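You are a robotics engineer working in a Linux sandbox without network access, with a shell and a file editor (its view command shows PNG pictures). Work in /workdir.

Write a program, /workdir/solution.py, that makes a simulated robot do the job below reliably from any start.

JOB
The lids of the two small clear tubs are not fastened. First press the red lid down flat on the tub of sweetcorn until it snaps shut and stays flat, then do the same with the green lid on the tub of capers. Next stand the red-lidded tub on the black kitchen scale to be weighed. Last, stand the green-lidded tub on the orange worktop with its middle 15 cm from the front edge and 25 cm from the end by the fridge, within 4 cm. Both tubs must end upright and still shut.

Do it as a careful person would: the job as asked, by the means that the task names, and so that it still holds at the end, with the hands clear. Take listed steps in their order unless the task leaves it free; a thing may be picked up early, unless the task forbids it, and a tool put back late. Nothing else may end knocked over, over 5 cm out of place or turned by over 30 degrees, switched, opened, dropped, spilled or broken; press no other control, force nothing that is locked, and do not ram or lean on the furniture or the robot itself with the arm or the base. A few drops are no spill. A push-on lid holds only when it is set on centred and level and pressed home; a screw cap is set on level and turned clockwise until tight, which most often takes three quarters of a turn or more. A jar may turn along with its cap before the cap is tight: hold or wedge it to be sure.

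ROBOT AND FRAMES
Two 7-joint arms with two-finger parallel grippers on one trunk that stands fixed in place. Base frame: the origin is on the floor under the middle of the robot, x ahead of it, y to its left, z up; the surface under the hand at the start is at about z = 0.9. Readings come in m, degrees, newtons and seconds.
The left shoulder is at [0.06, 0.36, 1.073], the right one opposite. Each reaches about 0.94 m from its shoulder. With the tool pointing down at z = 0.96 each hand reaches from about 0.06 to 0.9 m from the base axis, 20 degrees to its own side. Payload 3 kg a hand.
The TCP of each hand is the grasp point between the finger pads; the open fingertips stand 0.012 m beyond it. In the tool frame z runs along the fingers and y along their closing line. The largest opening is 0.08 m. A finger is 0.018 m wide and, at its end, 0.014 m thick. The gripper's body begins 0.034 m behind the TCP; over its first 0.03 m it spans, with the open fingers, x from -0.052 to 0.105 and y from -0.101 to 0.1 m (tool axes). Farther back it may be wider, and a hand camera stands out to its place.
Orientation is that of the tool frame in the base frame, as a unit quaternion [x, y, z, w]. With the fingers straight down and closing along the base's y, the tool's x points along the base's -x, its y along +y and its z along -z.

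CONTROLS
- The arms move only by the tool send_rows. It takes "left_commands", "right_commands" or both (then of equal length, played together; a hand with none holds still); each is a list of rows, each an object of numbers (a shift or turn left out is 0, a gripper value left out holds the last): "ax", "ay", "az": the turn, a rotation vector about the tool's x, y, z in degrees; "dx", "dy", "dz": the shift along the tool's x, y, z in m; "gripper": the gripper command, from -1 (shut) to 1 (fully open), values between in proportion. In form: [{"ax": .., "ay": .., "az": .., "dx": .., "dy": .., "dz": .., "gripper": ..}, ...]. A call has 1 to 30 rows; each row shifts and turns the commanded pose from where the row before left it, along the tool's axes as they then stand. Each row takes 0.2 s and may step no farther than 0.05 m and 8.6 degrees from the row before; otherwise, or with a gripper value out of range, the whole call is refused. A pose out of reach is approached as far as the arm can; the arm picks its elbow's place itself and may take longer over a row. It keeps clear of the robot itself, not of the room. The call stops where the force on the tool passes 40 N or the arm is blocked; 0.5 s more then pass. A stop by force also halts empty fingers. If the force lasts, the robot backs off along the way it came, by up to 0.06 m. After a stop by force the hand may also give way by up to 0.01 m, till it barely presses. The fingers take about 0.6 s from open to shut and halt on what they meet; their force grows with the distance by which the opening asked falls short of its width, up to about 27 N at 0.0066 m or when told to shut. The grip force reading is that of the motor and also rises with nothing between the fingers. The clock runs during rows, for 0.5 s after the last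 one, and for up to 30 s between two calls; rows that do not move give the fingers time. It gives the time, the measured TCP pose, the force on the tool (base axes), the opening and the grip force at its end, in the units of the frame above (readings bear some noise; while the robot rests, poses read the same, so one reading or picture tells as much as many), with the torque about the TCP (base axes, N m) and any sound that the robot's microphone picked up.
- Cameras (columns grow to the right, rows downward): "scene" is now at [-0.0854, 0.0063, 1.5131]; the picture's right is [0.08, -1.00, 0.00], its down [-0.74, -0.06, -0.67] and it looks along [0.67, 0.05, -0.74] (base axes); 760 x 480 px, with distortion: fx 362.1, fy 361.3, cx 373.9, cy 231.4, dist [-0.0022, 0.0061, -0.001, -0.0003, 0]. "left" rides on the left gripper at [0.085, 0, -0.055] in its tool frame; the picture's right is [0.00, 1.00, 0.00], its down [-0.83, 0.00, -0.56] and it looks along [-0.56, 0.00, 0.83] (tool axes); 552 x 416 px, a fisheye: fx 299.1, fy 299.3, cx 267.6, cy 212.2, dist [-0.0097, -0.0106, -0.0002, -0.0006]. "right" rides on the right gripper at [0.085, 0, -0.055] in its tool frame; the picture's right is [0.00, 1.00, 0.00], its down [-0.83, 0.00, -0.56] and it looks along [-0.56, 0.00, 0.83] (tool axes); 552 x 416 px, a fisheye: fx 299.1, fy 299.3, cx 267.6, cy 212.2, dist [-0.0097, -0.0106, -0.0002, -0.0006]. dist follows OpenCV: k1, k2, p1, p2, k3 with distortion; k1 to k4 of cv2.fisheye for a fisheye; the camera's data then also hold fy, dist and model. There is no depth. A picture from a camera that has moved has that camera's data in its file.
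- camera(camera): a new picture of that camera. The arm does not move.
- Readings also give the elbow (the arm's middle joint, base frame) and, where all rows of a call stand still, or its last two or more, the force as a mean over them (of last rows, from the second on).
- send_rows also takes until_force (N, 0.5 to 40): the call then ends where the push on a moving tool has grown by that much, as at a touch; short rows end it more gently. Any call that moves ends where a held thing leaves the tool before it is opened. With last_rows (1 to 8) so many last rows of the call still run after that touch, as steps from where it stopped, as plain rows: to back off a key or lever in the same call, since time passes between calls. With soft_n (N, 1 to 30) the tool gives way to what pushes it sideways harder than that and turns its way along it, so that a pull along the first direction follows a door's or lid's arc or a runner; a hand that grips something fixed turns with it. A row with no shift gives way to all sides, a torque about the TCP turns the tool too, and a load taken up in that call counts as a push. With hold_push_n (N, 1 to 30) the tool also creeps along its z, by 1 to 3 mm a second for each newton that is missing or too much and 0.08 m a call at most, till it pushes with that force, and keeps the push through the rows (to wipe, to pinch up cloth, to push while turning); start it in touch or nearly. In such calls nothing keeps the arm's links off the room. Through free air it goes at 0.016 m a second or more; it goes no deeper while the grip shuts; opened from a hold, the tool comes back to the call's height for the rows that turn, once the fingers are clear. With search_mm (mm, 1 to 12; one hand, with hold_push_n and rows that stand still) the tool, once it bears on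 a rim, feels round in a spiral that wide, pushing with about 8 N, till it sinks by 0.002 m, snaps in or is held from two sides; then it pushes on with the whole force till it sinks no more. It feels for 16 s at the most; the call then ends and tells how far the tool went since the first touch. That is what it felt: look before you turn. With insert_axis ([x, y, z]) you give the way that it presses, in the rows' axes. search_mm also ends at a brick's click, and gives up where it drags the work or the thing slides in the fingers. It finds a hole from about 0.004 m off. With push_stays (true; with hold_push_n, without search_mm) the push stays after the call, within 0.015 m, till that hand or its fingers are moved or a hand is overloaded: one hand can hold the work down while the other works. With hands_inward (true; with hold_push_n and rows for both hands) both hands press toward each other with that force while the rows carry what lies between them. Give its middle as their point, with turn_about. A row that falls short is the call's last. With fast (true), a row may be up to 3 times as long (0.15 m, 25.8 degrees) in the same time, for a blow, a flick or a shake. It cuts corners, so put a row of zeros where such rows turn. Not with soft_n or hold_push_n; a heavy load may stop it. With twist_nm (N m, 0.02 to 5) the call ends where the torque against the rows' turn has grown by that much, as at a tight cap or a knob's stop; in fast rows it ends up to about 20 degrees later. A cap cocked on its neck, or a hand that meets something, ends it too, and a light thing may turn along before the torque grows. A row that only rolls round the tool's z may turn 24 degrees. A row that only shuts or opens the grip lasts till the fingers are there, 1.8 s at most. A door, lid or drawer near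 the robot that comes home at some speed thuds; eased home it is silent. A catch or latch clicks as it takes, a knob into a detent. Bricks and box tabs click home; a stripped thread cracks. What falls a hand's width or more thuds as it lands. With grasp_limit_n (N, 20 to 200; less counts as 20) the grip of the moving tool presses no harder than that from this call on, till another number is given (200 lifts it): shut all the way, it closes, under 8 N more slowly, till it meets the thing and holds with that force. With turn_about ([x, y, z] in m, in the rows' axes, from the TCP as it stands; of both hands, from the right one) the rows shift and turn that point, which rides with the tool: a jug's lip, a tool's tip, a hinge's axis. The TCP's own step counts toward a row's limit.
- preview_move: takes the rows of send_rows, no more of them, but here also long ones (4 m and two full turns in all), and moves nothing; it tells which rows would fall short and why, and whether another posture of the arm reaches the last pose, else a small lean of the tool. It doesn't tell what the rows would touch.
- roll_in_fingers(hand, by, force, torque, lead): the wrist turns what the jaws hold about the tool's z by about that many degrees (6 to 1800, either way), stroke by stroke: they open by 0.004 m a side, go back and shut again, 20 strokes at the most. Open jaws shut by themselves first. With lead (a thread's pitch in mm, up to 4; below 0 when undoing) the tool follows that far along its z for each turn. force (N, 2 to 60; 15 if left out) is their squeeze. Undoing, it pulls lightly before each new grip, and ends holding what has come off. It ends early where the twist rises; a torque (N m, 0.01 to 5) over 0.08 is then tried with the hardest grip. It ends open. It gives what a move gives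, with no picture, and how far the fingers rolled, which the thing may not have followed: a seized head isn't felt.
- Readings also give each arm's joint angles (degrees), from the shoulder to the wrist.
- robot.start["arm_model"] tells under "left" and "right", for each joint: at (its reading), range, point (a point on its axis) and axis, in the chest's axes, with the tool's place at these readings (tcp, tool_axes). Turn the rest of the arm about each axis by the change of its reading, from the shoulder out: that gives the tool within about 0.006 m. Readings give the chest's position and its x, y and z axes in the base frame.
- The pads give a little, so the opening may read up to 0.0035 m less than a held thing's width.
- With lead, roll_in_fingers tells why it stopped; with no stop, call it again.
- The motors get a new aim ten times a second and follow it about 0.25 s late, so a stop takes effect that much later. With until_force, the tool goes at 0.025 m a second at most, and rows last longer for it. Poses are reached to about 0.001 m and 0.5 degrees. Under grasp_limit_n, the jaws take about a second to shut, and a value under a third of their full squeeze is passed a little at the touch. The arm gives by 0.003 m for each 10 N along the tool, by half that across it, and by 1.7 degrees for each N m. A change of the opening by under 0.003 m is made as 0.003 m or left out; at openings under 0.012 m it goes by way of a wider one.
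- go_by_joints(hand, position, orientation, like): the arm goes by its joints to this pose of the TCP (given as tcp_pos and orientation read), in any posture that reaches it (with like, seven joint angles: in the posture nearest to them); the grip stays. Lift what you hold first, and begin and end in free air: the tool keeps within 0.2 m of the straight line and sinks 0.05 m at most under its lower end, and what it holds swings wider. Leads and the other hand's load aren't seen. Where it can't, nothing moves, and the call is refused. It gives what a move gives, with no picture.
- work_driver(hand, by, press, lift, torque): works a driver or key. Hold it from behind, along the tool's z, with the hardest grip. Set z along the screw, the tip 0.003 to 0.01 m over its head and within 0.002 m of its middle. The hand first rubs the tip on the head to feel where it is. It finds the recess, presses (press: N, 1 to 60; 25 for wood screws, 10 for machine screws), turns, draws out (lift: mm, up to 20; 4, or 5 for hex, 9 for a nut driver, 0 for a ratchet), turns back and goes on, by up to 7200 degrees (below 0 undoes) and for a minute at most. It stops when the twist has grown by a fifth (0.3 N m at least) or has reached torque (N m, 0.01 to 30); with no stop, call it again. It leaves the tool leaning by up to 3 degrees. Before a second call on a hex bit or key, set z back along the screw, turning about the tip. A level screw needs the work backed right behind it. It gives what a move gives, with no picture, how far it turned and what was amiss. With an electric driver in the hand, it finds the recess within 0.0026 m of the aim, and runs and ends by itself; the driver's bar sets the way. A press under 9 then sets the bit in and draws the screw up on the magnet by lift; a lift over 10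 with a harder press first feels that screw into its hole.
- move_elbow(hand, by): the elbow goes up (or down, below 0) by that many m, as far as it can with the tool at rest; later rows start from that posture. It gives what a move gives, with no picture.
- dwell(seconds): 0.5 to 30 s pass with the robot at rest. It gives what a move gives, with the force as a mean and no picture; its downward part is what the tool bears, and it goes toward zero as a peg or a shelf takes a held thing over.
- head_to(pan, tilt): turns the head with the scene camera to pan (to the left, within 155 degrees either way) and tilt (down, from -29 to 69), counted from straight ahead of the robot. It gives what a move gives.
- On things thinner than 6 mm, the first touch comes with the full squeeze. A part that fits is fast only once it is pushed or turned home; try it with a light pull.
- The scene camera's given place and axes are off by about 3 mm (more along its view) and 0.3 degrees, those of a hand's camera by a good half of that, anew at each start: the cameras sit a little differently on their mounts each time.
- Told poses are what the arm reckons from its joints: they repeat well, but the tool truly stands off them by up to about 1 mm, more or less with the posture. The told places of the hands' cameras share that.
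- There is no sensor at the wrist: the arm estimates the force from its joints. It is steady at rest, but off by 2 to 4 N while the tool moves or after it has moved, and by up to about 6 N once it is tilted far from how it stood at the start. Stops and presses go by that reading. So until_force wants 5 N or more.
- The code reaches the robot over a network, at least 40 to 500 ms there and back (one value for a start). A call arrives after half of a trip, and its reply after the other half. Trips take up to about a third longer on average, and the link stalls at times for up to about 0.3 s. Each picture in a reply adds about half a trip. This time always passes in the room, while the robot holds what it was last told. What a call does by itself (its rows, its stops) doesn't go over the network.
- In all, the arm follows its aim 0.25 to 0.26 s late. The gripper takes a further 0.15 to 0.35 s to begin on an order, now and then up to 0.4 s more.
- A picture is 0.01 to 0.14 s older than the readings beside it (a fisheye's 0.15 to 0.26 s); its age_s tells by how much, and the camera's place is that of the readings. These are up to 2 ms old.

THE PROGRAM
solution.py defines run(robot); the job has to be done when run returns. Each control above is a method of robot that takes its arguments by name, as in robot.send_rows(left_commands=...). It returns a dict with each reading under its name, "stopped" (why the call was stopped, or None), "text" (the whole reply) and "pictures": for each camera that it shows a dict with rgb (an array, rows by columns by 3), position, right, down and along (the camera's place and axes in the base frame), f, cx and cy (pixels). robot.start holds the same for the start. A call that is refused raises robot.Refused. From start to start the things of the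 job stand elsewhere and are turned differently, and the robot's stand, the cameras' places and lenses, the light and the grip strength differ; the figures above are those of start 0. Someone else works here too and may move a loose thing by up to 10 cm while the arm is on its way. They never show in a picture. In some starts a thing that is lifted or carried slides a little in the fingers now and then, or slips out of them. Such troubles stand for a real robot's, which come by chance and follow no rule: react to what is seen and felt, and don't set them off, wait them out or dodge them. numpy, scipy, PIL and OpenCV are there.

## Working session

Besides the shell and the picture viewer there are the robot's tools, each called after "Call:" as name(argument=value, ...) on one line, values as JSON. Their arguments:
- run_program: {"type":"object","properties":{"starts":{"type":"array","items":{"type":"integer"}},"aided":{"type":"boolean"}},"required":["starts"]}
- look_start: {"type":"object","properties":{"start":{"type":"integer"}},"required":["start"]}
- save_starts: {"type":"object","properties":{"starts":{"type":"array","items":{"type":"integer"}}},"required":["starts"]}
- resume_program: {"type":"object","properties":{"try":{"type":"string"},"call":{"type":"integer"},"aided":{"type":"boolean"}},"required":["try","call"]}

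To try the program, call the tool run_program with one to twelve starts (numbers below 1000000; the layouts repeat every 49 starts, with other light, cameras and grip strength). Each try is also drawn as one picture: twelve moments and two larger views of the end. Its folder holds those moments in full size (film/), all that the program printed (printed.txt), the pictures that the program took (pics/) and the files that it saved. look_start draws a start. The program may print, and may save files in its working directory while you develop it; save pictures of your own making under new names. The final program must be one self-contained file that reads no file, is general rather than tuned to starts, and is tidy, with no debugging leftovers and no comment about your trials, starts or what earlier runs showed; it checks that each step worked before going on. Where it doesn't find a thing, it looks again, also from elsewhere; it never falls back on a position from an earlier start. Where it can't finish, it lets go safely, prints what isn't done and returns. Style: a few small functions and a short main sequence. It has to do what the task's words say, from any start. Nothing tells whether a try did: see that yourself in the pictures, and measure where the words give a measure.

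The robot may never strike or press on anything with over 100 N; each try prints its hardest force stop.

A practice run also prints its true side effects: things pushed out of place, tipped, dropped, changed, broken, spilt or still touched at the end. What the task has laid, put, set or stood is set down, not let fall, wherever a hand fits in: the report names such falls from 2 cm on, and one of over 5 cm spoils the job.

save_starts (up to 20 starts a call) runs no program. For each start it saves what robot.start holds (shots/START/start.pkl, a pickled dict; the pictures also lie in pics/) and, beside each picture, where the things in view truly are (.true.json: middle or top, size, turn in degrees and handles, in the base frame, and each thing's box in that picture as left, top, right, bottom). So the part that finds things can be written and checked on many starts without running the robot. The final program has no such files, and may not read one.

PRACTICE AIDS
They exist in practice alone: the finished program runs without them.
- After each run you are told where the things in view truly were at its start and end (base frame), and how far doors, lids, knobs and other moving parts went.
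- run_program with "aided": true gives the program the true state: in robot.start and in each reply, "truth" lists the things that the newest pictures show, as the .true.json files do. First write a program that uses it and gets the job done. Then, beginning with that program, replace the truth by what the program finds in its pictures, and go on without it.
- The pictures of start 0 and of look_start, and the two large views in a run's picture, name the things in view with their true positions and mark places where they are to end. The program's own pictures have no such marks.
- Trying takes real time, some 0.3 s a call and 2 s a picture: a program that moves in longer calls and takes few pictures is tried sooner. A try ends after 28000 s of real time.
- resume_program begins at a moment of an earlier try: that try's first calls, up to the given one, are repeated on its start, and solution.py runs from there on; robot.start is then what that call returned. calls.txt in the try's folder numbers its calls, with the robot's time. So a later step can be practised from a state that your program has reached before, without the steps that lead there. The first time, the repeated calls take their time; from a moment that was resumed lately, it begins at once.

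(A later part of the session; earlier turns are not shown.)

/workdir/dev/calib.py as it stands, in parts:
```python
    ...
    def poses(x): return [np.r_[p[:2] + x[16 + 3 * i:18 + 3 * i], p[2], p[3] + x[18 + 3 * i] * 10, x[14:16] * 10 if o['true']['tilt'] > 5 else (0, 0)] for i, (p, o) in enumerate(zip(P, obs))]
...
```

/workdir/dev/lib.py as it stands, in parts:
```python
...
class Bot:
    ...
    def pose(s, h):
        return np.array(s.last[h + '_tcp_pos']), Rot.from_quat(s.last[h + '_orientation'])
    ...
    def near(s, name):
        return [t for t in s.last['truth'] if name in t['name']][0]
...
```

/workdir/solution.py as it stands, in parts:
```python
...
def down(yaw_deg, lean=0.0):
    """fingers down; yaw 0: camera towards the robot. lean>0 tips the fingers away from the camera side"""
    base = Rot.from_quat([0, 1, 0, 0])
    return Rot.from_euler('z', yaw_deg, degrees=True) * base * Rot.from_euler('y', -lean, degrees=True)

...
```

View /workdir/dev/z.png

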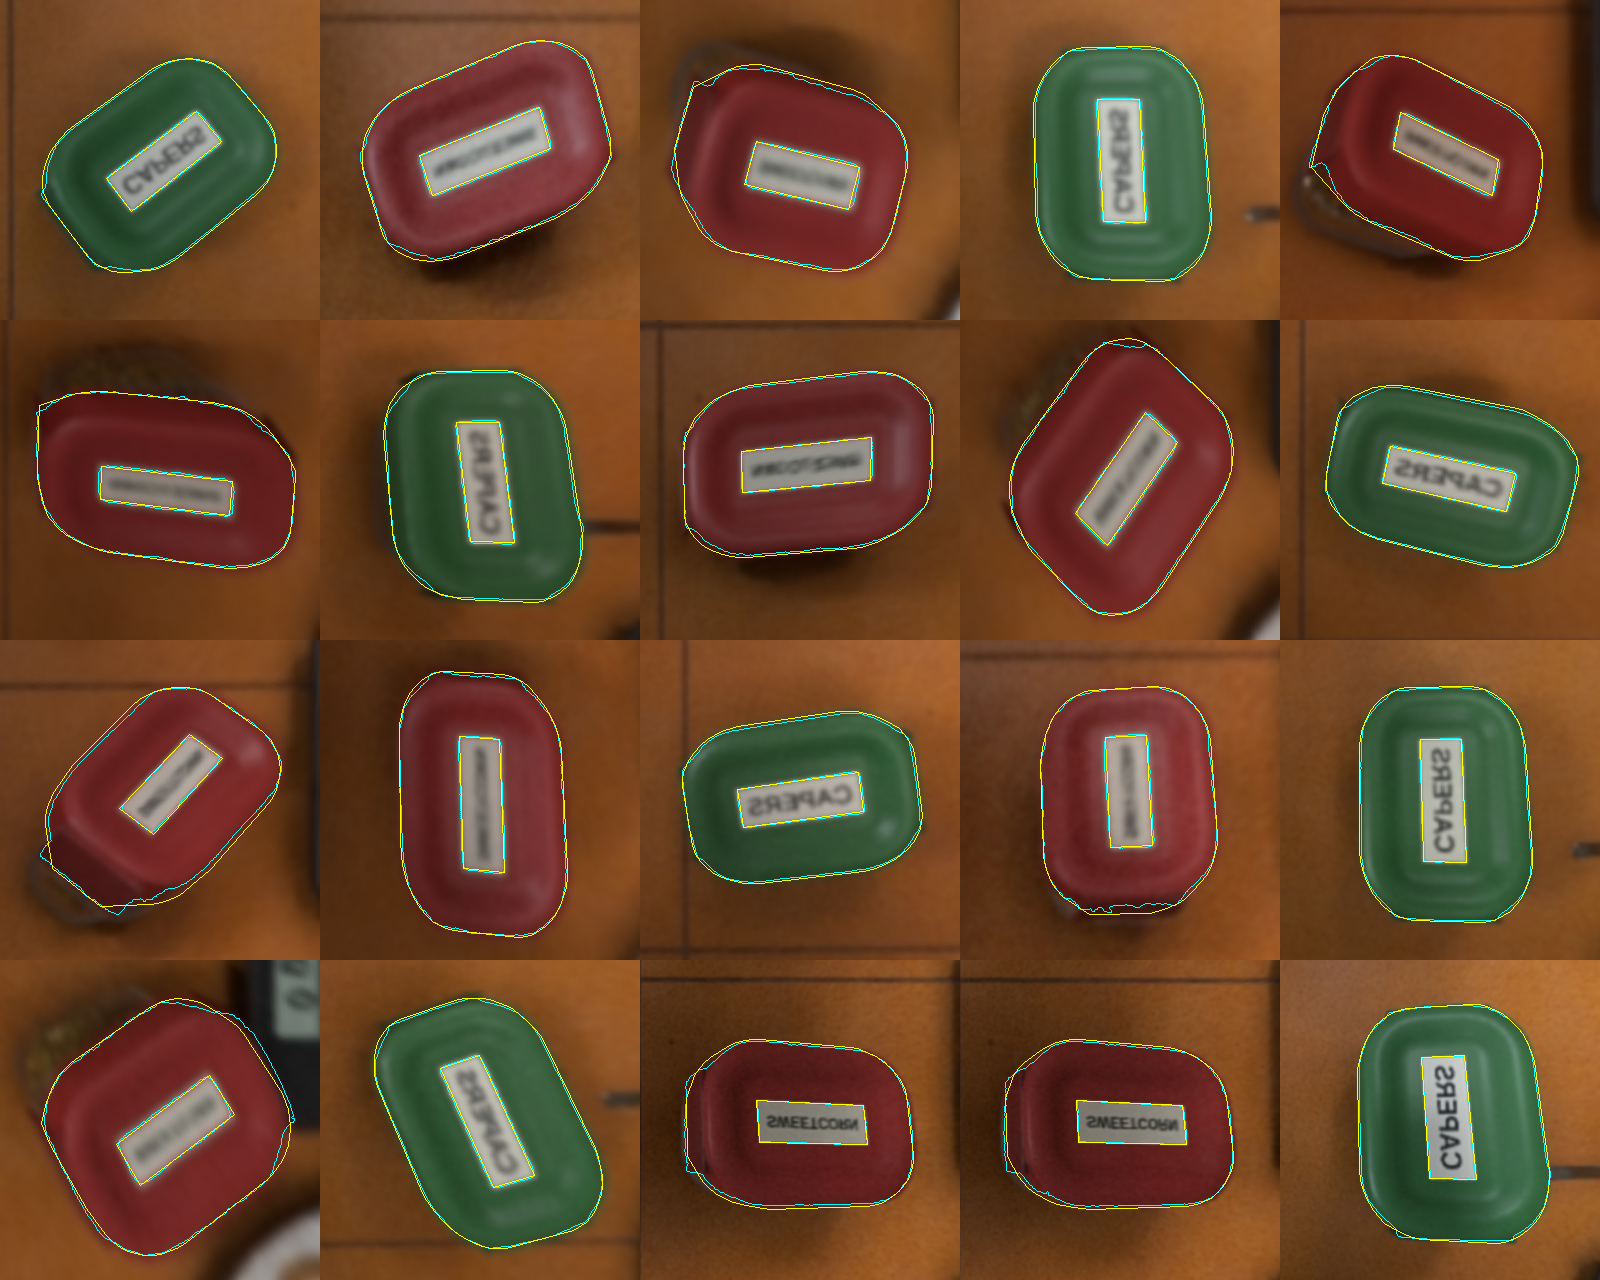

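```bash
cd /workdir; cat > dev/main.py <<'E'
"""Shut the lids of two tubs, then stand one tub on the scale and one at a measured spot.

A loose lid lies cocked on its tub: a nudge at its low end seats it, and a press snaps it shut.
A shut lid is as wide as the open jaws, so the pads slide in under it from one end and grip the tub.
Lengths are in m, angles in degrees, places in the base frame.
"""
from collections import namedtuple

import cv2
import numpy as np
from scipy.optimize import least_squares
from scipy.spatial.transform import Rotation
from scipy.stats import siegelslopes

WORKTOP = 0.9                        # height of the worktop
EDGE_THICKNESS = 0.024               # of the worktop's front edge
FROM_FRONT, FROM_END = 0.15, 0.25    # where the green-lidded tub is to stand
SCALE_SIZE = (0.22, 0.17, 0.018)
PAN_OFFSET = 0.018                   # from the scale's middle, away from its display
LID_HALF_LENGTH = 0.0575
LID_HEIGHT = 0.046                   # of a lid's middle over the foot of its tub
PRESS_HEIGHT = 0.061                 # of the TCP over the tub's foot, the fingertips on a seated lid
LEVEL_TILT = 5.0                     # a lid that seems to tilt less lies flat
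SHUT, OPEN = -1.0, 1.0
UP = np.array([0.0, 0.0, 1.0])

Lid = namedtuple("Lid", "middle yaw tilt downhill misfit")
Pose = namedtuple("Pose", "position yaw lean")
Grasp = namedtuple("Grasp", "yaw lean offset")


class Unfinished(Exception):
    """A step that cannot be done."""


def heading(yaw):
    return np.array([np.cos(np.radians(yaw)), np.sin(np.radians(yaw)), 0.0])


def bearing(vector):
    return np.degrees(np.arctan2(vector[1], vector[0]))


def wrap(angle):
    return (angle + 180) % 360 - 180


def apart(a, b):
    return np.hypot(a[0] - b[0], a[1] - b[1])


def at_height(point, z):
    return np.array([point[0], point[1], z])


# ---------------------------------------------------------------- seeing

def project(picture, points):
    """The pixels at which a picture shows these points."""
    axes = np.array([picture["right"], picture["down"], picture["along"]])
    x, y, z = np.moveaxis((points - picture["position"]) @ axes.T, -1, 0)
    k = picture["dist"]
    if picture["model"] == "fisheye":
        radius = np.hypot(x, y) + 1e-9
        angle = np.minimum(np.arctan2(radius, z), 1.5)
        gain = angle * np.polyval([k[3], k[2], k[1], k[0], 1], angle ** 2) / radius
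        u, v = x * gain, y * gain
    else:
        x, y = x / np.maximum(z, 0.01), y / np.maximum(z, 0.01)
        square = np.minimum(x * x + y * y, 3.0)
        gain = np.polyval([k[4], k[1], k[0], 1], square)
        u = x * gain + 2 * k[2] * x * y + k[3] * (square + 2 * x * x)
        v = y * gain + 2 * k[3] * x * y + k[2] * (square + 2 * y * y)
    return np.float32(picture["f"] * u + picture["cx"]), np.float32(picture["fy"] * v + picture["cy"])


def top_view(picture, middle, span, cells=700):
    """A picture redrawn on the level of a point, around it: its colours (r, g, b) and each cell's x, y."""
    ticks = np.linspace(-span / 2, span / 2, cells)
    x, y = np.meshgrid(middle[0] + ticks, middle[1] + ticks)
    u, v = project(picture, np.dstack([x, y, np.full_like(x, middle[2])]))
    smooth = cv2.GaussianBlur(np.float32(picture["rgb"]), (0, 0), 0.7)
    return np.moveaxis(cv2.remap(smooth, u, v, cv2.INTER_LINEAR), 2, 0), np.dstack([x, y])


def blobs(mask, places, thinnest, least_area):
    """The patches of a mask, largest first: each as a mask with its holes filled, its outline and its area."""
    cell = places[0, 1, 0] - places[0, 0, 0]
    brush = cv2.getStructuringElement(cv2.MORPH_ELLIPSE, (2 * round(thinnest / cell / 2) + 1,) * 2)
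    mask = cv2.morphologyEx(np.uint8(mask), cv2.MORPH_OPEN, brush)
    contours = cv2.findContours(mask, cv2.RETR_EXTERNAL, cv2.CHAIN_APPROX_NONE)[0]
    for contour in sorted(contours, key=cv2.contourArea, reverse=True):
        area = cv2.contourArea(contour) * cell ** 2
        if area >= least_area:
            filled = cv2.drawContours(np.zeros_like(mask), [contour], -1, 1, cv2.FILLED) > 0
            yield filled, places[contour[:, 0, 1], contour[:, 0, 0]], area


def rectangle(outline):
    """Middle, length, width and yaw of the smallest rectangle round an outline."""
    middle, (a, b), angle = cv2.minAreaRect(np.float32(outline))
    return np.array(middle), max(a, b), min(a, b), angle if a >= b else angle + 90


def lid_shape():
    """Points that span a lid (skirt, top and end tabs) and the corners of its label, in the lid's frame."""
    angles = np.radians(np.arange(3.75, 360, 7.5))
    circle = np.c_[np.cos(angles), np.sin(angles)]
    half, corner = np.array([0.0567, 0.0395]), np.array([0.0335, 0.0259])
    rings = [np.c_[np.sign(circle) * (half - corner) + circle * (corner - inset), np.full(len(circle), z)]
             for inset, z in ((0, -0.0061), (0, 0.0058), (0.0027, 0.0085))]
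    signs = np.array([[1, 1, 1], [1, -1, 1], [-1, 1, 1], [-1, -1, 1]])
    return np.vstack(rings + [signs * [0.0531, 0.0151, -0.0188]]), signs * [0.0296, 0.0097, 0.0062]


def fit_lid(eye, level, outlines):
    """The pose in which a lid, seen from the eye, casts these outlines of itself and its label on a level."""
    directions = heading_fan = np.array([heading(yaw)[:2] for yaw in range(0, 360, 5)]).T
    extents = [(outline @ directions).max(axis=0) for outline in outlines]
    shapes = lid_shape()

    def turn(pose):
        return Rotation.from_euler("ZYX", pose[3:], degrees=True)

    def errors_mm(pose):
        errors = [[pose[2] - level]]
        for shape, extent in zip(shapes, extents):
            rays = turn(pose).apply(shape) + pose[:3] - eye
            cast = eye[:2] + rays[:, :2] * (level - eye[2]) / rays[:, 2:]
            errors.append((cast @ directions).max(axis=0) - extent)
        return 1000 * np.concatenate(errors)

    middle, _, _, yaw = rectangle(outlines[1])
    fit = least_squares(errors_mm, [*middle, level, yaw, 0, 0], loss="soft_l1", f_scale=0.5,
                        x_scale=[0.001, 0.001, 0.003, 1, 3, 3], max_nfev=60)
    normal = turn(fit.x).apply(UP)
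    return Lid(fit.x[:3], wrap(fit.x[3]), np.degrees(np.arccos(normal[2])), bearing(normal), np.abs(fit.fun).mean())


def find_lid(picture, colour, near, span, worst_misfit):
    """The labelled lid of this colour around a point, or None."""
    rgb, places = top_view(picture, near, span)
    r, g, b = rgb
    if colour == "red":
        mask = (r - g > 0.25 * r + 2) & (g - b < 0.15 * (r - b))
    else:
        mask = (g - r > 0.12 * g + 2) & (g > b)
    paleness = rgb.min(axis=0)
    lids = []
    for inside, outline, area in blobs(mask, places, 0.002, 0.004):
        dull, pale = np.percentile(paleness[inside], [40, 96])
        label = next(blobs(inside & ~mask & (paleness > (dull + pale) / 2), places, 0, 0.0004), None)
        if label and area < 0.016:
            lids.append(fit_lid(picture["position"], near[2], [outline, label[1]]))
    return min((lid for lid in lids if lid.misfit < worst_misfit), key=lambda lid: lid.misfit, default=None)


def find_pan(picture):
    """The middle of the scale's pan, or None: the scale is a black rectangle with a pale display at one end."""
    rgb, places = top_view(picture, [0.75, 0.0, WORKTOP + SCALE_SIZE[2] / 2], 1.0)
    r, g, b = rgb
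    orange = (r - b > 0.5 * r) & (g > b)
    if not orange.any():
        return None
    black = (rgb.max(axis=0) < 0.55 * np.percentile(r[orange], 75)) & (r - b < 0.3 * r) & (g - r < 0.2 * g)
    for inside, outline, _ in blobs(black & (r > 0), places, 0.008, 0.02):
        middle, length, width, yaw = rectangle(outline)
        if abs(length - SCALE_SIZE[0]) > 0.04 or abs(width - SCALE_SIZE[1]) > 0.025:
            continue
        along = (places - middle) @ heading(yaw)[:2]
        across = (places - middle) @ heading(yaw + 90)[:2]
        pale = (rgb.min(axis=0) > 2 * np.median(g[inside])) & (abs(across) < 0.04) & (abs(along) < 0.1)
        if pale.any():
            away = -np.sign(along[pale].mean()) * heading(yaw)
            return at_height(middle, WORKTOP + SCALE_SIZE[2]) + PAN_OFFSET * away
    return None


def find_spot(picture):
    """The spot measured from the worktop's front edge and its left end, by the fridge, or None."""
    (r, g, b), places = top_view(picture, [0.55, 0.3, WORKTOP], 1.0, cells=500)
    warm = (r - b > 0.3 * r + 2) & (g - b < 0.65 * (r - b))
    warm = cv2.morphologyEx(np.uint8(warm), cv2.MORPH_CLOSE, np.ones((5, 5), np.uint8))
    worktop = next(blobs(warm, places, 0.03, 0.12), None)
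    if worktop is None:
        return None
    inside = worktop[0]
    rows = np.flatnonzero(inside.any(axis=1))[::4]
    eye = picture["position"]
    front = places[rows, inside[rows].argmax(axis=1)]
    front = eye[:2] + (front - eye[:2]) * (1 + EDGE_THICKNESS / (eye[2] - WORKTOP))  # its underside is the outline
    slope, intercept = siegelslopes(front[:, 1], front[:, 1]) if False else siegelslopes(front[:, 0], front[:, 1])
    inward = heading(-np.degrees(np.arctan(slope)))
    leftward = np.cross(UP, inward)
    depth = (places[inside] - [intercept, 0]) @ inward[:2]
    side = places[inside] @ leftward[:2]
    strips = [side[abs(depth - d) < 0.005] for d in np.arange(0.03, 0.35, 0.01)]
    ends = np.array([strip.max() for strip in strips if len(strip)])
    straight_front = np.mean(abs(front[:, 0] - intercept - slope * front[:, 1]) < 0.008) > 0.6
    if not straight_front or np.sum(abs(ends - np.median(ends)) < 0.008) < 16 or inside[-1].any():
        return None
    return (intercept * inward[0] + FROM_FRONT) * inward + (np.median(ends) - FROM_END) * leftward + WORKTOP * UP
E
sed -i 's/siegelslopes(front\[:, 1\], front\[:, 1\]) if False else //; s/directions = heading_fan = /directions = /' dev/main.py
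cat > dev/test_scene.py <<'E'
import sys,pickle,json,os,time; sys.path.insert(0,'dev')
from main import *
for s in sorted(int(x) for x in os.listdir('shots')):
    d=pickle.load(open(f'shots/{s}/start.pkl','rb')); p=d['pictures']['scene']
    T={t['name']:t for t in json.load(open(f'shots/{s}/pics/000_scene.true.json'))['things']}
    o=np.array(T['kitchen scale pan']['top'])-[0.768,0.04,0.918]
    t0=time.time()
    f=lambda a,b: None if a is None else np.round((a-b)*1000).astype(int)[:2].tolist()
    out=[s,'pan',f(find_pan(p),o+[0.768,0.04,0.918]),'spot',f(find_spot(p),o+[0.5,0.3,0.9])]
    for c,n in (('red','sweetcorn tub'),('green','capers tub')):
        l=find_lid(p,c,np.array([0.65,0.05,0.948]),1.1,9)
        t=T[n]; tc=np.array(t['centre'])+0.007*heading(t['yaw'])-0.003*heading(t['yaw']+90)
        out+=[c,l and (f(l.middle,tc),round(wrap(2*(l.yaw-t['yaw']))/2),round(l.tilt),round(float(l.misfit),1))]
    print(*out,round(time.time()-t0,1))
E
python3 dev/test_scene.py
```

```text
0 pan [4, 4] spot [-1, -5] red ([1, 4], 1, 13, 1.0) green ([10, 1], 7, 16, 1.1) 0.3
1 pan [12, 0] spot [1, -6] red ([15, 2], 5, 13, 2.0) green ([19, -4], 7, 17, 1.1) 0.2
2 pan [11, -2] spot [2, -5] red ([9, -2], 2, 18, 1.0) green ([13, -6], 0, 11, 0.7) 0.2
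3 pan [8, 1] spot [1, -5] red ([31, 2], -3, 10, 2.4) green ([25, -3], 6, 15, 1.3) 0.2
4 pan [2, 7] spot [-1, 2] red ([22, 10], -1, 11, 0.9) green ([28, 0], 2, 13, 0.9) 0.2
5 pan [0, 1] spot [-4, -11] red ([5, -1], 3, 24, 1.6) green ([18, -4], 1, 13, 0.7) 0.2
6 pan [7, 0] spot [-1, -7] red ([32, 2], -4, 18, 2.2) green ([19, -4], 4, 13, 1.1) 0.2
7 pan [11, 4] spot [0, 1] red ([8, 3], 3, 13, 0.8) green ([20, -4], 1, 11, 0.7) 0.2
8 pan [23, 6] spot [6, 4] red ([16, 5], 1, 15, 1.9) green ([16, 1], 0, 13, 0.7) 0.2
9 pan [8, 5] spot [2, 6] red ([4, 6], 4, 11, 0.8) green ([8, 3], 1, 11, 1.0) 0.2
10 pan [0, 6] spot [-8, -1] red ([0, 6], 8, 16, 1.5) green ([24, 0], -3, 14, 1.2) 0.2
11 pan [0, 4] spot [-6, -3] red ([29, 6], 1, 14, 1.4) green ([-2, 5], -1, 14, 1.0) 0.2
12 pan [6, 1] spot [-1, -7] red ([13, 1], 3, 16, 1.0) green ([18, -2], 9, 17, 1.3) 0.2
13 pan [9, 0] spot [0, -5] red ([6, -1], 2, 16, 1.2) green ([24, -7], 1, 11, 0.9) 0.2
14 pan [10, 1] spot [-1, -4] red ([10, 2], 2, 12, 0.7) green ([25, -3], 3, 15, 0.8) 0.2
15 pan [14, -1] spot [3, -8] red ([10, 0], -1, 13, 1.1) green ([18, -3], 6, 16, 1.0) 0.2
16 pan [2, -3] spot [-1, -9] red ([11, -1], 3, 18, 1.5) green ([1, -4], 0, 12, 0.7) 0.2
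17 pan [15, 4] spot [3, 5] red ([12, 4], 2, 12, 0.8) green ([8, 1], -10, 16, 1.2) 0.2
18 pan [7, -4] spot [0, -11] red ([6, -5], 0, 18, 1.6) green ([3, -6], 4, 13, 1.6) 0.3
19 pan [9, -4] spot [-1, -7] red ([27, 0], 1, 15, 1.4) green ([8, -3], 5, 13, 1.0) 0.2
20 pan [12, -4] spot [4, -7] red ([21, 0], 2, 13, 0.7) green ([18, -6], 2, 12, 0.6) 0.3
21 pan [22, 7] spot [8, 8] red ([31, 10], 2, 19, 2.3) green ([19, 3], 6, 16, 1.2) 0.2
22 pan [9, -2] spot None red ([4, 0], -3, 9, 0.7) green ([13, -8], -2, 13, 1.2) 0.3
23 pan [-1, -1] spot [-4, -6] red ([14, 4], 3, 14, 0.7) green ([8, -2], -1, 11, 0.8) 0.3
24 pan [17, 2] spot [5, -1] red ([17, 2], -2, 11, 2.5) green ([28, -3], 1, 12, 0.7) 0.3
25 pan [7, 1] spot [1, -7] red ([7, 0], 3, 25, 1.5) green ([11, -3], 6, 11, 1.0) 0.3
26 pan [11, 6] spot [3, 0] red ([20, 8], 2, 12, 0.9) green ([24, 3], 2, 14, 0.7) 0.3
27 pan [11, 8] spot [5, 6] red ([6, 8], -3, 14, 0.8) green ([9, 6], 7, 16, 1.2) 0.2
28 pan [10, 2] spot [0, -4] red ([43, 7], -1, 17, 2.6) green ([29, -2], 0, 13, 1.0) 0.2
29 pan [2, 0] spot [-7, -3] red ([2, 0], 1, 22, 1.7) green ([5, -2], -3, 14, 0.8) 0.2
```

```bash
cd /workdir; python3 - <<'E'
import sys,pickle; sys.path.insert(0,'dev')
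from main import *
p=pickle.load(open('shots/22/start.pkl','rb'))['pictures']['scene']
rgb, places = top_view(p, [0.55, 0.3, WORKTOP], 1.0, cells=500); r,g,b=rgb
warm = (r - b > 0.3 * r + 2) & (g - b < 0.65 * (r - b))
im=np.hstack([np.uint8(np.moveaxis(rgb,0,2)),np.dstack([warm*255]*3).astype(np.uint8)])
cv2.imwrite('dev/z.png',im[...,::-1])
E
```

```text
(no output)
```

View /workdir/dev/z.png

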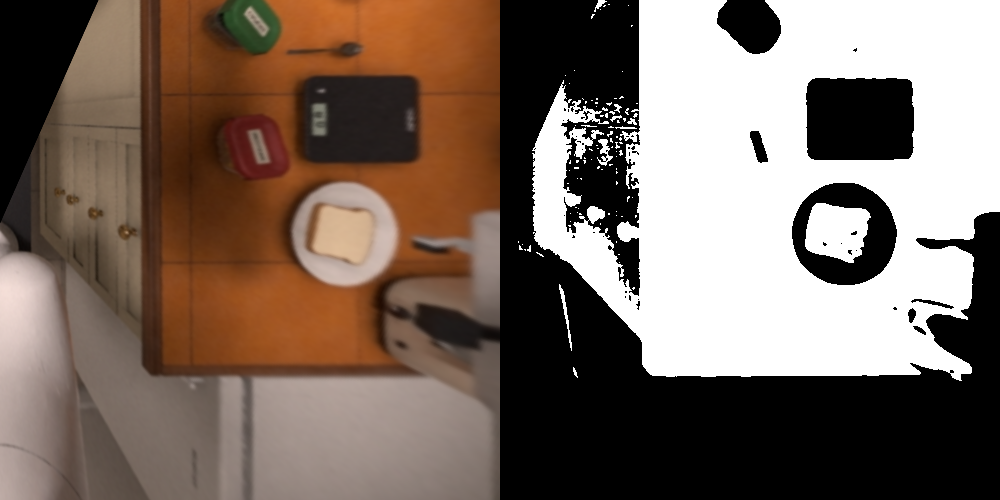

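```bash
cd /workdir; python3 - <<'E'
s=open('dev/main.py').read()
s=s.replace('''    smooth = cv2.GaussianBlur(np.float32(picture["rgb"]), (0, 0), 0.7)
    return''','''    smooth = white_balanced(cv2.GaussianBlur(np.float32(picture["rgb"]), (0, 0), 0.7))
    return''')
s=s.replace('''def top_view(''','''def white_balanced(rgb):
    """The picture without its colour cast: its palest parts are taken to be grey."""
    unclipped = rgb[rgb.max(axis=2) < 250]
    paleness = unclipped.min(axis=1)
    white = np.median(unclipped[paleness >= np.percentile(paleness, 95)], axis=0) + 1
    return rgb * np.clip(white[1] / white, 0.75, 1.3)


def top_view(''')
s=s.replace("warm = (r - b > 0.3 * r + 2) & (g - b < 0.65 * (r - b))","warm = (r - g > 0.2 * r + 1) & (r - b > 0.25 * r + 1)")
s=s.replace("[0.75, 0.0, WORKTOP + SCALE_SIZE[2] / 2]","[0.75, 0.0, WORKTOP + SCALE_SIZE[2]]")
s=s.replace("errors = [[pose[2] - level]]","errors = [[(pose[2] - level) * trust_in_level]]")
s=s.replace("""    middle, _, _, yaw = rectangle(outlines[1])
""","")
s=s.replace("""    shapes = lid_shape()
""","""    shapes = lid_shape()
    middle, _, _, yaw = rectangle(outlines[1])
    trust_in_level = (np.linalg.norm(eye - [*middle, level]) / 0.15) ** 2
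""")
s+='''

# ---------------------------------------------------------------- moving

def tool_rotation(yaw, lean):
    """Fingers down, the hand's camera looking along the yaw; a lean tips the fingers that way."""
    return Rotation.from_euler("ZY", [yaw, 180 - lean], degrees=True)


class Hand:
    """One arm with its gripper and camera."""

    def __init__(self, robot, name):
        self.robot, self.name = robot, name
        self.side = 1 if name == "left" else -1
        self.shoulder = np.array([0.06, 0.36 * self.side, 0.0])
        self.reading = robot.start
        self.heard_snap = False

    def pose(self):
        axes = Rotation.from_quat(self.reading[self.name + "_orientation"]).as_matrix()
        yaw = wrap(bearing(axes[:, 1]) - 90)
        lean = np.degrees(np.arctan2(axes[:, 2] @ heading(yaw), -axes[2, 2]))
        return Pose(np.array(self.reading[self.name + "_tcp_pos"]), yaw, lean)

    def gap(self):
        return self.reading[self.name + "_finger_gap"]

    def yaws(self, axis):
        """The two yaws along an axis, the easier one for this arm first."""
        return sorted((wrap(axis), wrap(axis + 180)), key=lambda yaw: abs(yaw + 15 * self.side))

    def rows(self, poses, step, turn):
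        """Rows that lead the tool straight from each of these poses to the next."""
        here = self.pose()
        position, rotation = here.position, Rotation.from_quat(self.reading[self.name + "_orientation"])
        rows = []
        for start, end in zip([here] + poses, poses):
            count = 1 + int(max(np.linalg.norm(end.position - start.position) / step,
                                np.hypot(end.yaw - start.yaw, end.lean - start.lean) / turn))
            for share in np.arange(1, count + 1) / count:
                aim = Pose(*(a + share * (b - a) for a, b in zip(start, end)))
                shift = rotation.inv().apply(aim.position - position)
                twist = (rotation.inv() * tool_rotation(aim.yaw, aim.lean)).as_rotvec(degrees=True)
                rows.append(dict(zip(("dx", "dy", "dz", "ax", "ay", "az"), map(float, [*shift, *twist]))))
                position, rotation = aim.position, tool_rotation(aim.yaw, aim.lean)
        return rows

    def send(self, rows, **options):
        """Plays the rows; true if they all ran."""
        for first in range(0, len(rows), 30):
            self.reading = self.robot.send_rows(**{self.name + "_commands": rows[first:first + 30]}, **options)
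            self.heard_snap |= any(line.startswith("heard") and "snap" in line
                                   for line in self.reading["text"].splitlines())
            if self.reading["stopped"]:
                return False
        return True

    def move(self, *poses, step=0.035, turn=7.0, grip=None, **options):
        """Goes through the poses; true if it got to the last one."""
        rows = self.rows(list(poses), step, turn)
        if grip is not None:
            rows[0]["gripper"] = grip
        ran = self.send(rows, **options)
        return ran and np.linalg.norm(self.pose().position - poses[-1].position) < 0.006

    def grip(self, value, **options):
        self.send([{"gripper": value}], **options)

    def can_reach(self, *poses):
        rows = self.rows(list(poses), step=1.0, turn=60.0)
        return "every row is in reach" in self.robot.preview_move(**{self.name + "_commands": rows})["text"]

    def rise(self, z=WORKTOP + 0.12):
        """Straight up, clear of the tubs."""
        pose = self.pose()
        if pose.position[2] < z - 0.005:
            self.move(pose._replace(position=at_height(pose.position, z)))

    def hover(self, point, yaw):
        """Holds the open hand over a point, or as near to it as the arm reaches."""
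        outward = at_height(point, 0) - self.shoulder
        excess = np.linalg.norm(outward) - 0.75
        if excess > 0.03:
            yaw = bearing(outward)
        self.rise()
        self.move(Pose(point + 0.12 * UP - max(excess, 0) * heading(bearing(outward)), yaw, 0), grip=OPEN)

    def park(self, y=0.4):
        """Takes the hand out of the other one's way and out of the scene camera's view."""
        place = np.array([0.45, y * self.side, WORKTOP + 0.3])
        if np.linalg.norm(self.pose().position - place) > 0.01:
            self.rise()
            self.move(Pose(place, 0, 0), grip=OPEN)


# ---------------------------------------------------------------- looking

def take_picture(robot, camera):
    return robot.camera(camera=camera)["pictures"][camera]


def survey(robot, hands, find, what):
    """What the finder sees with the scene camera, looking again in other ways until it finds it."""
    for pan, tilt, y in ((12, 42, 0.4), (-5, 38, 0.5), (28, 48, 0.25), (5, 50, 0.45)):
        for hand in hands:
            hand.park(y)
        robot.head_to(pan=pan, tilt=tilt)
        robot.dwell(seconds=0.5)
        found = find(take_picture(robot, "scene"))
        if found is not None:
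            return found
    raise Unfinished(f"{what} was not found")


def spot_lid(robot, hands, colour):
    """Roughly where a lid is."""
    middle = np.array([0.65, 0.05, WORKTOP + LID_HEIGHT])
    return survey(robot, hands, lambda picture: find_lid(picture, colour, middle, 1.1, 4.0), f"the {colour} lid")


def inspect_lid(robot, hands, hand, colour, lid):
    """Exactly how a lid lies, seen from right over it, with the hand turned along it."""
    for _ in range(6):
        for other in hands:
            if other is not hand:
                other.park()
        hand.hover(lid.middle, hand.yaws(lid.yaw)[0])
        seen = find_lid(take_picture(robot, hand.name), colour, lid.middle, 0.4, 1.5)
        if seen and apart(seen.middle, lid.middle) < 0.025:
            return seen
        lid = seen or spot_lid(robot, hands, colour)
    raise Unfinished(f"the {colour} lid could not be made out")


# ---------------------------------------------------------------- shutting a lid

def nudge_lid(hand, lid, side):
    """Pushes a lid toward its middle with the shut fingertips, from the end that lies on this side."""
    end = min((lid.yaw, lid.yaw + 180), key=lambda yaw: abs(wrap(yaw - side)))
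    yaw = hand.yaws(lid.yaw)[0]
    touch = at_height(lid.middle, WORKTOP + 0.048) + (LID_HALF_LENGTH + 0.009) * heading(end)
    start = touch + 0.012 * heading(end)
    push = -0.014 * heading(end + np.clip(wrap(side - end), -15, 15))
    hand.move(Pose(start + 0.055 * UP, yaw, 0), grip=SHUT)
    if hand.move(Pose(start, yaw, 0), step=0.005, until_force=7):
        hand.move(Pose(touch, yaw, 0), Pose(touch + push, yaw, 0), step=0.003, until_force=8)
        hand.move(Pose(start, yaw, 0))
    hand.rise()


def press_lid(hand, lid):
    """Presses a seated lid at its middle; true if it was heard to snap."""
    yaw = hand.yaws(lid.yaw)[0]
    seat = at_height(lid.middle, WORKTOP + PRESS_HEIGHT)
    hand.heard_snap = False
    hand.move(Pose(seat + 0.025 * UP, yaw, 0), grip=SHUT)
    hand.move(Pose(seat - 0.008 * UP, yaw, 0), step=0.004, until_force=6)
    if abs(hand.pose().position[2] - seat[2]) < 0.005:
        for force in (16, 30):
            if not hand.heard_snap:
                hand.send([{}] * 8, hold_push_n=force)
    hand.rise()
    return hand.heard_snap


def shut_lid(robot, hands, colour):
    """Seats and presses a lid until it has snapped and is seen to stay flat; gives it as it then lies."""
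    lid = spot_lid(robot, hands, colour)
    hand = min(hands, key=lambda hand: apart(hand.shoulder, lid.middle))
    snapped, failed_presses = False, 0
    for _ in range(12):
        lid = inspect_lid(robot, hands, hand, colour, lid)
        if lid.tilt > LEVEL_TILT:
            snapped = False
            nudge_lid(hand, lid, lid.downhill)
        elif snapped:
            return lid
        else:
            snapped = press_lid(hand, lid)
    raise Unfinished(f"the {colour} lid is not shut")


# ---------------------------------------------------------------- moving a tub

def holding_pose(foot, grasp, back=0.0, lift=0.0):
    """The tool's pose with its pads under the lid of a tub that stands on this point, or back from there."""
    height = 0.0235 + 0.002 * grasp.lean / 15 + lift
    return Pose(foot + height * UP - (grasp.offset + back) * heading(grasp.yaw), grasp.yaw, grasp.lean)


def plan_carry(hand, lid, goal):
    """The grasps in which this hand takes the tub and sets it down, leaning for a far goal; or None."""
    foot = at_height(lid.middle, WORKTOP)
    distance = apart(hand.shoulder, goal)
    lean = np.clip((distance - 0.76) / 0.0035, 0, 15)
    offset = np.clip(distance - 0.83, 0, 0.02)
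    put = Grasp(bearing(goal - hand.shoulder), lean, offset)
    goal = goal - np.clip(distance - 0.862, 0, 0.03) * heading(put.yaw)
    for yaw in hand.yaws(lid.yaw):
        take = put._replace(yaw=yaw)
        if hand.can_reach(holding_pose(foot, take, 0.08, 0.08), holding_pose(foot, take, 0.08),
                          holding_pose(foot, take), holding_pose(goal, put, lift=0.02)):
            return foot, take, goal, put
    return None


def holds_tub(hand):
    return 0.05 < hand.gap() < 0.07


def let_go(hand, foot, grasp):
    """Opens, draws the pads out from under the lid, and rises."""
    hand.grip(OPEN)
    hand.move(holding_pose(foot, grasp), step=0.003, until_force=8)
    hand.move(holding_pose(foot, grasp, back=0.095 - grasp.offset), step=0.008)
    hand.rise()


def take_tub(hand, foot, grasp):
    """Comes down before the tub's end, slides in under its lid and grips; true if the tub is held."""
    back = 0.08 - grasp.offset
    hand.move(holding_pose(foot, grasp, back, lift=0.07), grip=OPEN)
    if not hand.move(holding_pose(foot, grasp, back), step=0.005, until_force=7):
        hand.rise()
        return False
    if hand.move(holding_pose(foot, grasp), step=0.005, until_force=8):
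        hand.grip(SHUT, grasp_limit_n=20)
        if holds_tub(hand):
            return True
    let_go(hand, foot, grasp)
    return False


def carry_tub(hand, foot, take, goal, put):
    """Carries the held tub low over the worktop and sets it down."""
    lift = 0.018
    lifted = holding_pose(at_height(foot, max(foot[2], goal[2])), take, lift=lift)
    over = holding_pose(at_height(goal, max(foot[2], goal[2])), put, lift=lift)
    hand.move(lifted, step=0.01)
    if holds_tub(hand):
        hand.move(over, step=0.02, turn=5)
    if holds_tub(hand):
        hand.move(holding_pose(goal, put, lift=-0.006), step=0.003, until_force=6)
        let_go(hand, goal, put)
    else:
        hand.grip(OPEN)
        hand.rise()


def stand_tub(robot, hands, colour, find_goal, what):
    """Moves a tub until it is seen standing at its goal."""
    goal = survey(robot, hands, find_goal, what)
    lid = spot_lid(robot, hands, colour)
    hand = hands[0]
    for _ in range(6):
        lid = inspect_lid(robot, hands, hand, colour, lid)
        if apart(lid.middle, goal) < 0.025:
            return
        plan = plan_carry(hand, lid, goal)
        if plan is None:
            break
        if take_tub(hand, *plan[:2]):
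            carry_tub(hand, *plan)
            lid = lid._replace(middle=plan[2] + LID_HEIGHT * UP, yaw=plan[3].yaw)
    raise Unfinished(f"the {colour}-lidded tub does not stand on {what}")


def run(robot):
    hands = [Hand(robot, "left"), Hand(robot, "right")]
    try:
        shut_lid(robot, hands, "red")
        shut_lid(robot, hands, "green")
        stand_tub(robot, hands, "red", find_pan, "the scale")
        stand_tub(robot, hands, "green", find_spot, "its spot on the worktop")
        print("Done.")
    except Unfinished as trouble:
        print(f"Not done: {trouble}.")
    for hand in hands:
        hand.park()
'''
open('dev/main.py','w').write(s)
E
cat > dev/wrap.py <<'E'


# ======== development wrapper (logging only)
import pickle as _pickle, traceback as _tb
_run = run
_state = dict(n=0, truth=[], t=0.0, pics=[], depth=0)
def _note(*a): print(*a, file=open('notes.txt', 'a'))
def _mm(v): return [int(round(1000 * x)) for x in v]
def _truth():
    T = [t for t in _state['truth'] if t['name'] in ('lid', 'kitchen scale pan') or t['name'].endswith(' tub')]
    return ' | '.join(sorted(f"{t['name'][:3]} {_mm(t.get('centre', t.get('top')))} y{t['yaw']:.0f} t{t.get('tilt','')}" for t in T))
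class _Spy:
    def __init__(s, r): s.r = r; s.start = r.start; s.Refused = r.Refused
    def __getattr__(s, name):
        f = getattr(s.r, name)
        def call(**k):
            out = f(**k); _state['n'] += 1
            _state['t'] = out.get('time', _state['t'])
            if 'truth' in out: _state['truth'] = out['truth']
            if name == 'camera':
                _state['pics'].append((_state['n'], k['camera'], out)); _pickle.dump(_state['pics'], open('log.pkl', 'wb'))
            if name == 'send_rows':
                h = 'left' if 'left_commands' in k else 'right'
                ex = [l[:150].replace('the force on the tool changed by as much as was asked; the commanded pose now lies on the row\'s line, as far along as the tool got','touch') for l in [x.replace('the force on the tool changed by as much as was asked; the commanded pose now lies on the row\'s line, as far along as the tool got','touch') for x in out['text'].split('\n')] if not l.startswith(('time', 'left_', 'right_', 'chest', 'head pan', 'left joints', 'right joints'))]
                _note(f"    #{_state['n']} {_state['t']:.0f}s {h[0]} {np.round(np.array(out[h+'_tcp_pos'])*1000,1).tolist()} F{np.round(out[h+'_force']).astype(int).tolist()} gap{out[h+'_finger_gap']*1000:.0f}", ex or '', '::', _truth())
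            if name == 'preview_move' and 'every row' not in out['text']: _note('    preview', out['text'][:200])
            return out
        return call
def _fmt(x):
    if isinstance(x, Lid): return f"Lid{_mm(x.middle)} y{x.yaw:.1f} t{x.tilt:.1f} d{x.downhill:.0f} m{x.misfit:.2f}"
    if isinstance(x, np.ndarray): return str(_mm(x))
    if isinstance(x, tuple): return '(' + ', '.join(map(_fmt, x)) + ')'
    if isinstance(x, float): return f'{x:.3g}'
    return str(x)
def _trace(name):
    f = globals()[name]
    def g(*a, **k):
        out = f(*a, **k)
        _note(f"#{_state['n']} {_state['t']:.0f}s {name}", *[x for x in a if isinstance(x, str)], '->', _fmt(out), ('::' + _truth()) if name.startswith('find') else '')
        return out
    globals()[name] = g
for _n in list(globals()):
    if _n.startswith(('find_', 'nudge_', 'press_', 'plan_', 'take_tub', 'carry_', 'drag_', 'make_')) and callable(globals()[_n]): _trace(_n)
def run(robot):
    try: _run(_Spy(robot))
    except Exception: _note(_tb.format_exc()); raise
E
python3 dev/test_scene.py | cut -c1-110 | head -30; cat dev/main.py dev/wrap.py > solution.py
```

```text
0 pan [-9, 3] spot [-1, -5] red ([1, 4], 1, 13, 1.0) green ([4, 2], 6, 15, 1.1) 0.4
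1 pan [-1, -1] spot [3, -6] red ([9, 1], 4, 15, 2.1) green ([8, -2], 8, 16, 1.1) 0.4
2 pan [-3, -3] spot [3, -5] red ([8, -2], 2, 17, 0.9) green ([7, -4], -1, 10, 0.7) 0.4
3 pan [-6, 1] spot [3, -7] red ([8, 0], -5, 11, 2.2) green ([6, 1], 9, 15, 1.4) 0.4
4 pan [-11, 6] spot [-1, 2] red ([2, 7], -3, 8, 1.0) green ([3, 5], 2, 8, 1.4) 0.3
5 pan [-14, 0] spot [-2, -11] red ([2, -1], 3, 24, 1.7) green ([0, 0], 0, 10, 0.9) 0.4
6 pan [-7, -1] spot [1, -7] red ([7, -2], -1, 18, 2.1) green ([4, -1], 7, 14, 1.2) 0.4
7 pan [-3, 4] spot [0, 3] red ([6, 3], 3, 12, 0.8) green ([7, 0], 0, 9, 0.9) 0.4
8 pan [9, 5] spot [8, 4] red ([17, 5], 1, 15, 2.0) green ([14, 2], 0, 13, 0.7) 0.4
9 pan [-5, 5] spot [3, 6] red ([4, 5], 3, 11, 0.7) green ([2, 5], 1, 10, 0.7) 0.4
10 pan [-13, 6] spot [-5, -1] red ([-1, 7], 7, 16, 1.1) green ([-3, 6], -11, 17, 1.0) 0.4
11 pan [-13, 4] spot [-4, -3] red ([0, 4], -6, 7, 1.8) green ([-3, 5], -1, 14, 1.1) 0.4
12 pan [-8, 1] spot [1, -5] red ([5, 0], 3, 15, 1.0) green ([4, 1], 8, 15, 1.4) 0.4
13 pan [-3, -1] spot [2, -5] red ([6, -1], 1, 15, 1.1) green ([4, -2], 4, 12, 1.2) 0.4
14 pan [-3, 0] spot [1, -4] red ([5, 1], 4, 11, 0.8) green ([6, -1], -1, 11, 1.1) 0.4
15 pan [0, -1] spot [5, -8] red ([8, -1], -1, 13, 0.9) green ([8, -1], 8, 17, 1.0) 0.4
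16 pan [-11, -3] spot [-1, -9] red ([3, -2], 3, 20, 1.3) green ([1, -3], -1, 10, 0.6) 0.4
17 pan [2, 4] spot [4, 5] red ([10, 3], 2, 12, 0.8) green ([8, 1], -9, 16, 1.1) 0.4
18 pan [-6, -5] spot [0, -11] red ([7, -5], 0, 19, 1.6) green ([3, -6], 3, 12, 1.0) 0.4
19 pan [-6, -4] spot [1, -9] red ([7, -2], -2, 11, 1.7) green ([4, -3], 5, 13, 1.0) 0.4
20 pan [-1, -4] spot [5, -7] red ([7, -3], 1, 11, 0.8) green ([7, -4], 2, 10, 0.8) 0.4
21 pan [8, 6] spot [10, 8] red ([19, 9], 3, 23, 2.2) green ([14, 4], 8, 17, 1.2) 0.4
22 pan [-4, -2] spot [0, 0] red ([4, 0], -3, 9, 0.8) green ([2, -4], -4, 14, 0.8) 0.4
23 pan [-14, -1] spot [-3, -6] red ([-2, 1], 5, 14, 1.0) green ([-4, 0], -2, 9, 0.9) 0.4
24 pan [3, 1] spot [7, -1] red ([17, 2], -2, 11, 2.4) green ([13, 0], 0, 10, 0.9) 0.4
25 pan [-7, 1] spot [1, -5] red ([6, -1], 4, 24, 1.4) green ([5, -1], 7, 12, 1.1) 0.4
26 pan [-1, 4] spot [5, 0] red ([7, 6], 2, 13, 0.9) green ([8, 4], 0, 11, 1.0) 0.4
27 pan [-2, 7] spot [5, 6] red ([7, 8], -2, 15, 1.0) green ([8, 6], 5, 14, 1.0) 0.4
28 pan [-3, 2] spot [2, -6] red ([9, 3], 1, 22, 2.6) green ([7, 1], -3, 10, 1.2) 0.4
29 pan [-12, 1] spot [-3, -4] red ([2, 0], 1, 22, 1.6) green ([-2, 0], -5, 15, 0.9) 0.4
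```

Call:
run_program(starts=[2], aided=true)

```text
start 2: the program ran to its end; ended at 141 s after 89 calls; force stops 0; side effects: none; picture: runs/007_start2/film.png
truly, at the start (base frame, m): sweetcorn tub middle [0.602, 0.096, 0.922], turned -169.0 degrees; capers tub middle [0.596, -0.123, 0.922], turned -161.0 degrees; kitchen scale pan top [0.868, 0.04, 0.918], turned -90.0 degrees; left end of the worktop top [0.86, 0.22, 0.9], turned -90.0 degrees; lid middle [0.589, -0.123, 0.952], turned -160.0 degrees; lid middle [0.595, 0.097, 0.952], turned -168.0 degrees; slice of bread middle [0.809, 0.259, 0.913]; side plate middle [0.81, 0.26, 0.91], turned -90.0 degrees; gherkin piece middle [0.772, -0.294, 0.927], turned 126.0 degrees; gherkin piece middle [0.784, -0.287, 0.931], turned 54.0 degrees; gherkin piece middle [0.779, -0.309, 0.929], turned -108.0 degrees; gherkin piece middle [0.797, -0.288, 0.93], turned 23.0 degrees; gherkin piece middle [0.789, -0.3, 0.928], turned -69.0 degrees; gherkin piece middle [0.777, -0.329, 0.929], turned -19.0 degrees; kitchen scale tare button middle [0.764, -0.015, 0.919], slid to -0.0 (shut 0.0, open 0.002); gherkin bowl middle [0.785, -0.307, 0.92], turned -90.0 degrees
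truly, at the end (base frame, m): sweetcorn tub middle [0.862, 0.038, 0.94], turned 158.0 degrees; capers tub middle [0.603, 0.295, 0.922], turned 173.0 degrees; kitchen scale pan top [0.868, 0.04, 0.918], turned -90.0 degrees; left end of the worktop top [0.86, 0.22, 0.9], turned -90.0 degrees; lid middle [0.603, 0.295, 0.943], turned 173.0 degrees; anchovy fillet middle [0.765, -0.391, 0.912], turned -91.0 degrees; gherkin piece middle [0.777, -0.329, 0.929], turned -19.0 degrees; anchovy fillet middle [0.774, -0.374, 0.914], turned -90.0 degrees; gherkin piece middle [0.779, -0.309, 0.929], turned -108.0 degrees; olive middle [0.779, -0.491, 0.927], turned -82.0 degrees; anchovy dish middle [0.779, -0.385, 0.911], turned -90.0 degrees; anchovy fillet middle [0.779, -0.391, 0.912], turned -93.0 degrees; olive middle [0.789, -0.472, 0.926], turned -11.0 degrees; anchovy fillet middle [0.783, -0.382, 0.913], turned -88.0 degrees; anchovy fillet middle [0.784, -0.394, 0.914], turned -90.0 degrees; anchovy fillet middle [0.784, -0.372, 0.911], turned -90.0 degrees
truly, parts that move: kitchen scale tare button slides from 0 (shut) to 2 (open) mm: -0 at the start, -0 to -0 on the way, -0 at the end; top left unit drawer slides from 0 (shut) to 475 (open) mm: 0 at the start, 0 to 0 on the way, 0 at the end; toaster browning dial turns from 0 (shut) to 250 (open) degrees: 100 at the start, 100 to 100 on the way, 100 at the end; second left unit drawer slides from 0 (shut) to 475 (open) mm: 0 at the start, 0 to 0 on the way, 0 at the end; dial turns from 0 (shut) to 355 (open) degrees: 0 at the start, 0 to 0 on the way, 0 at the end; toaster cancel button slides from 0 (shut) to 2 (open) mm: -0 at the start, -0 to -0 on the way, -0 at the end; toaster lever slides from 0 (shut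) to 76 (open) mm: -0 at the start, -0 to -0 on the way, -0 at the end
Done.
```

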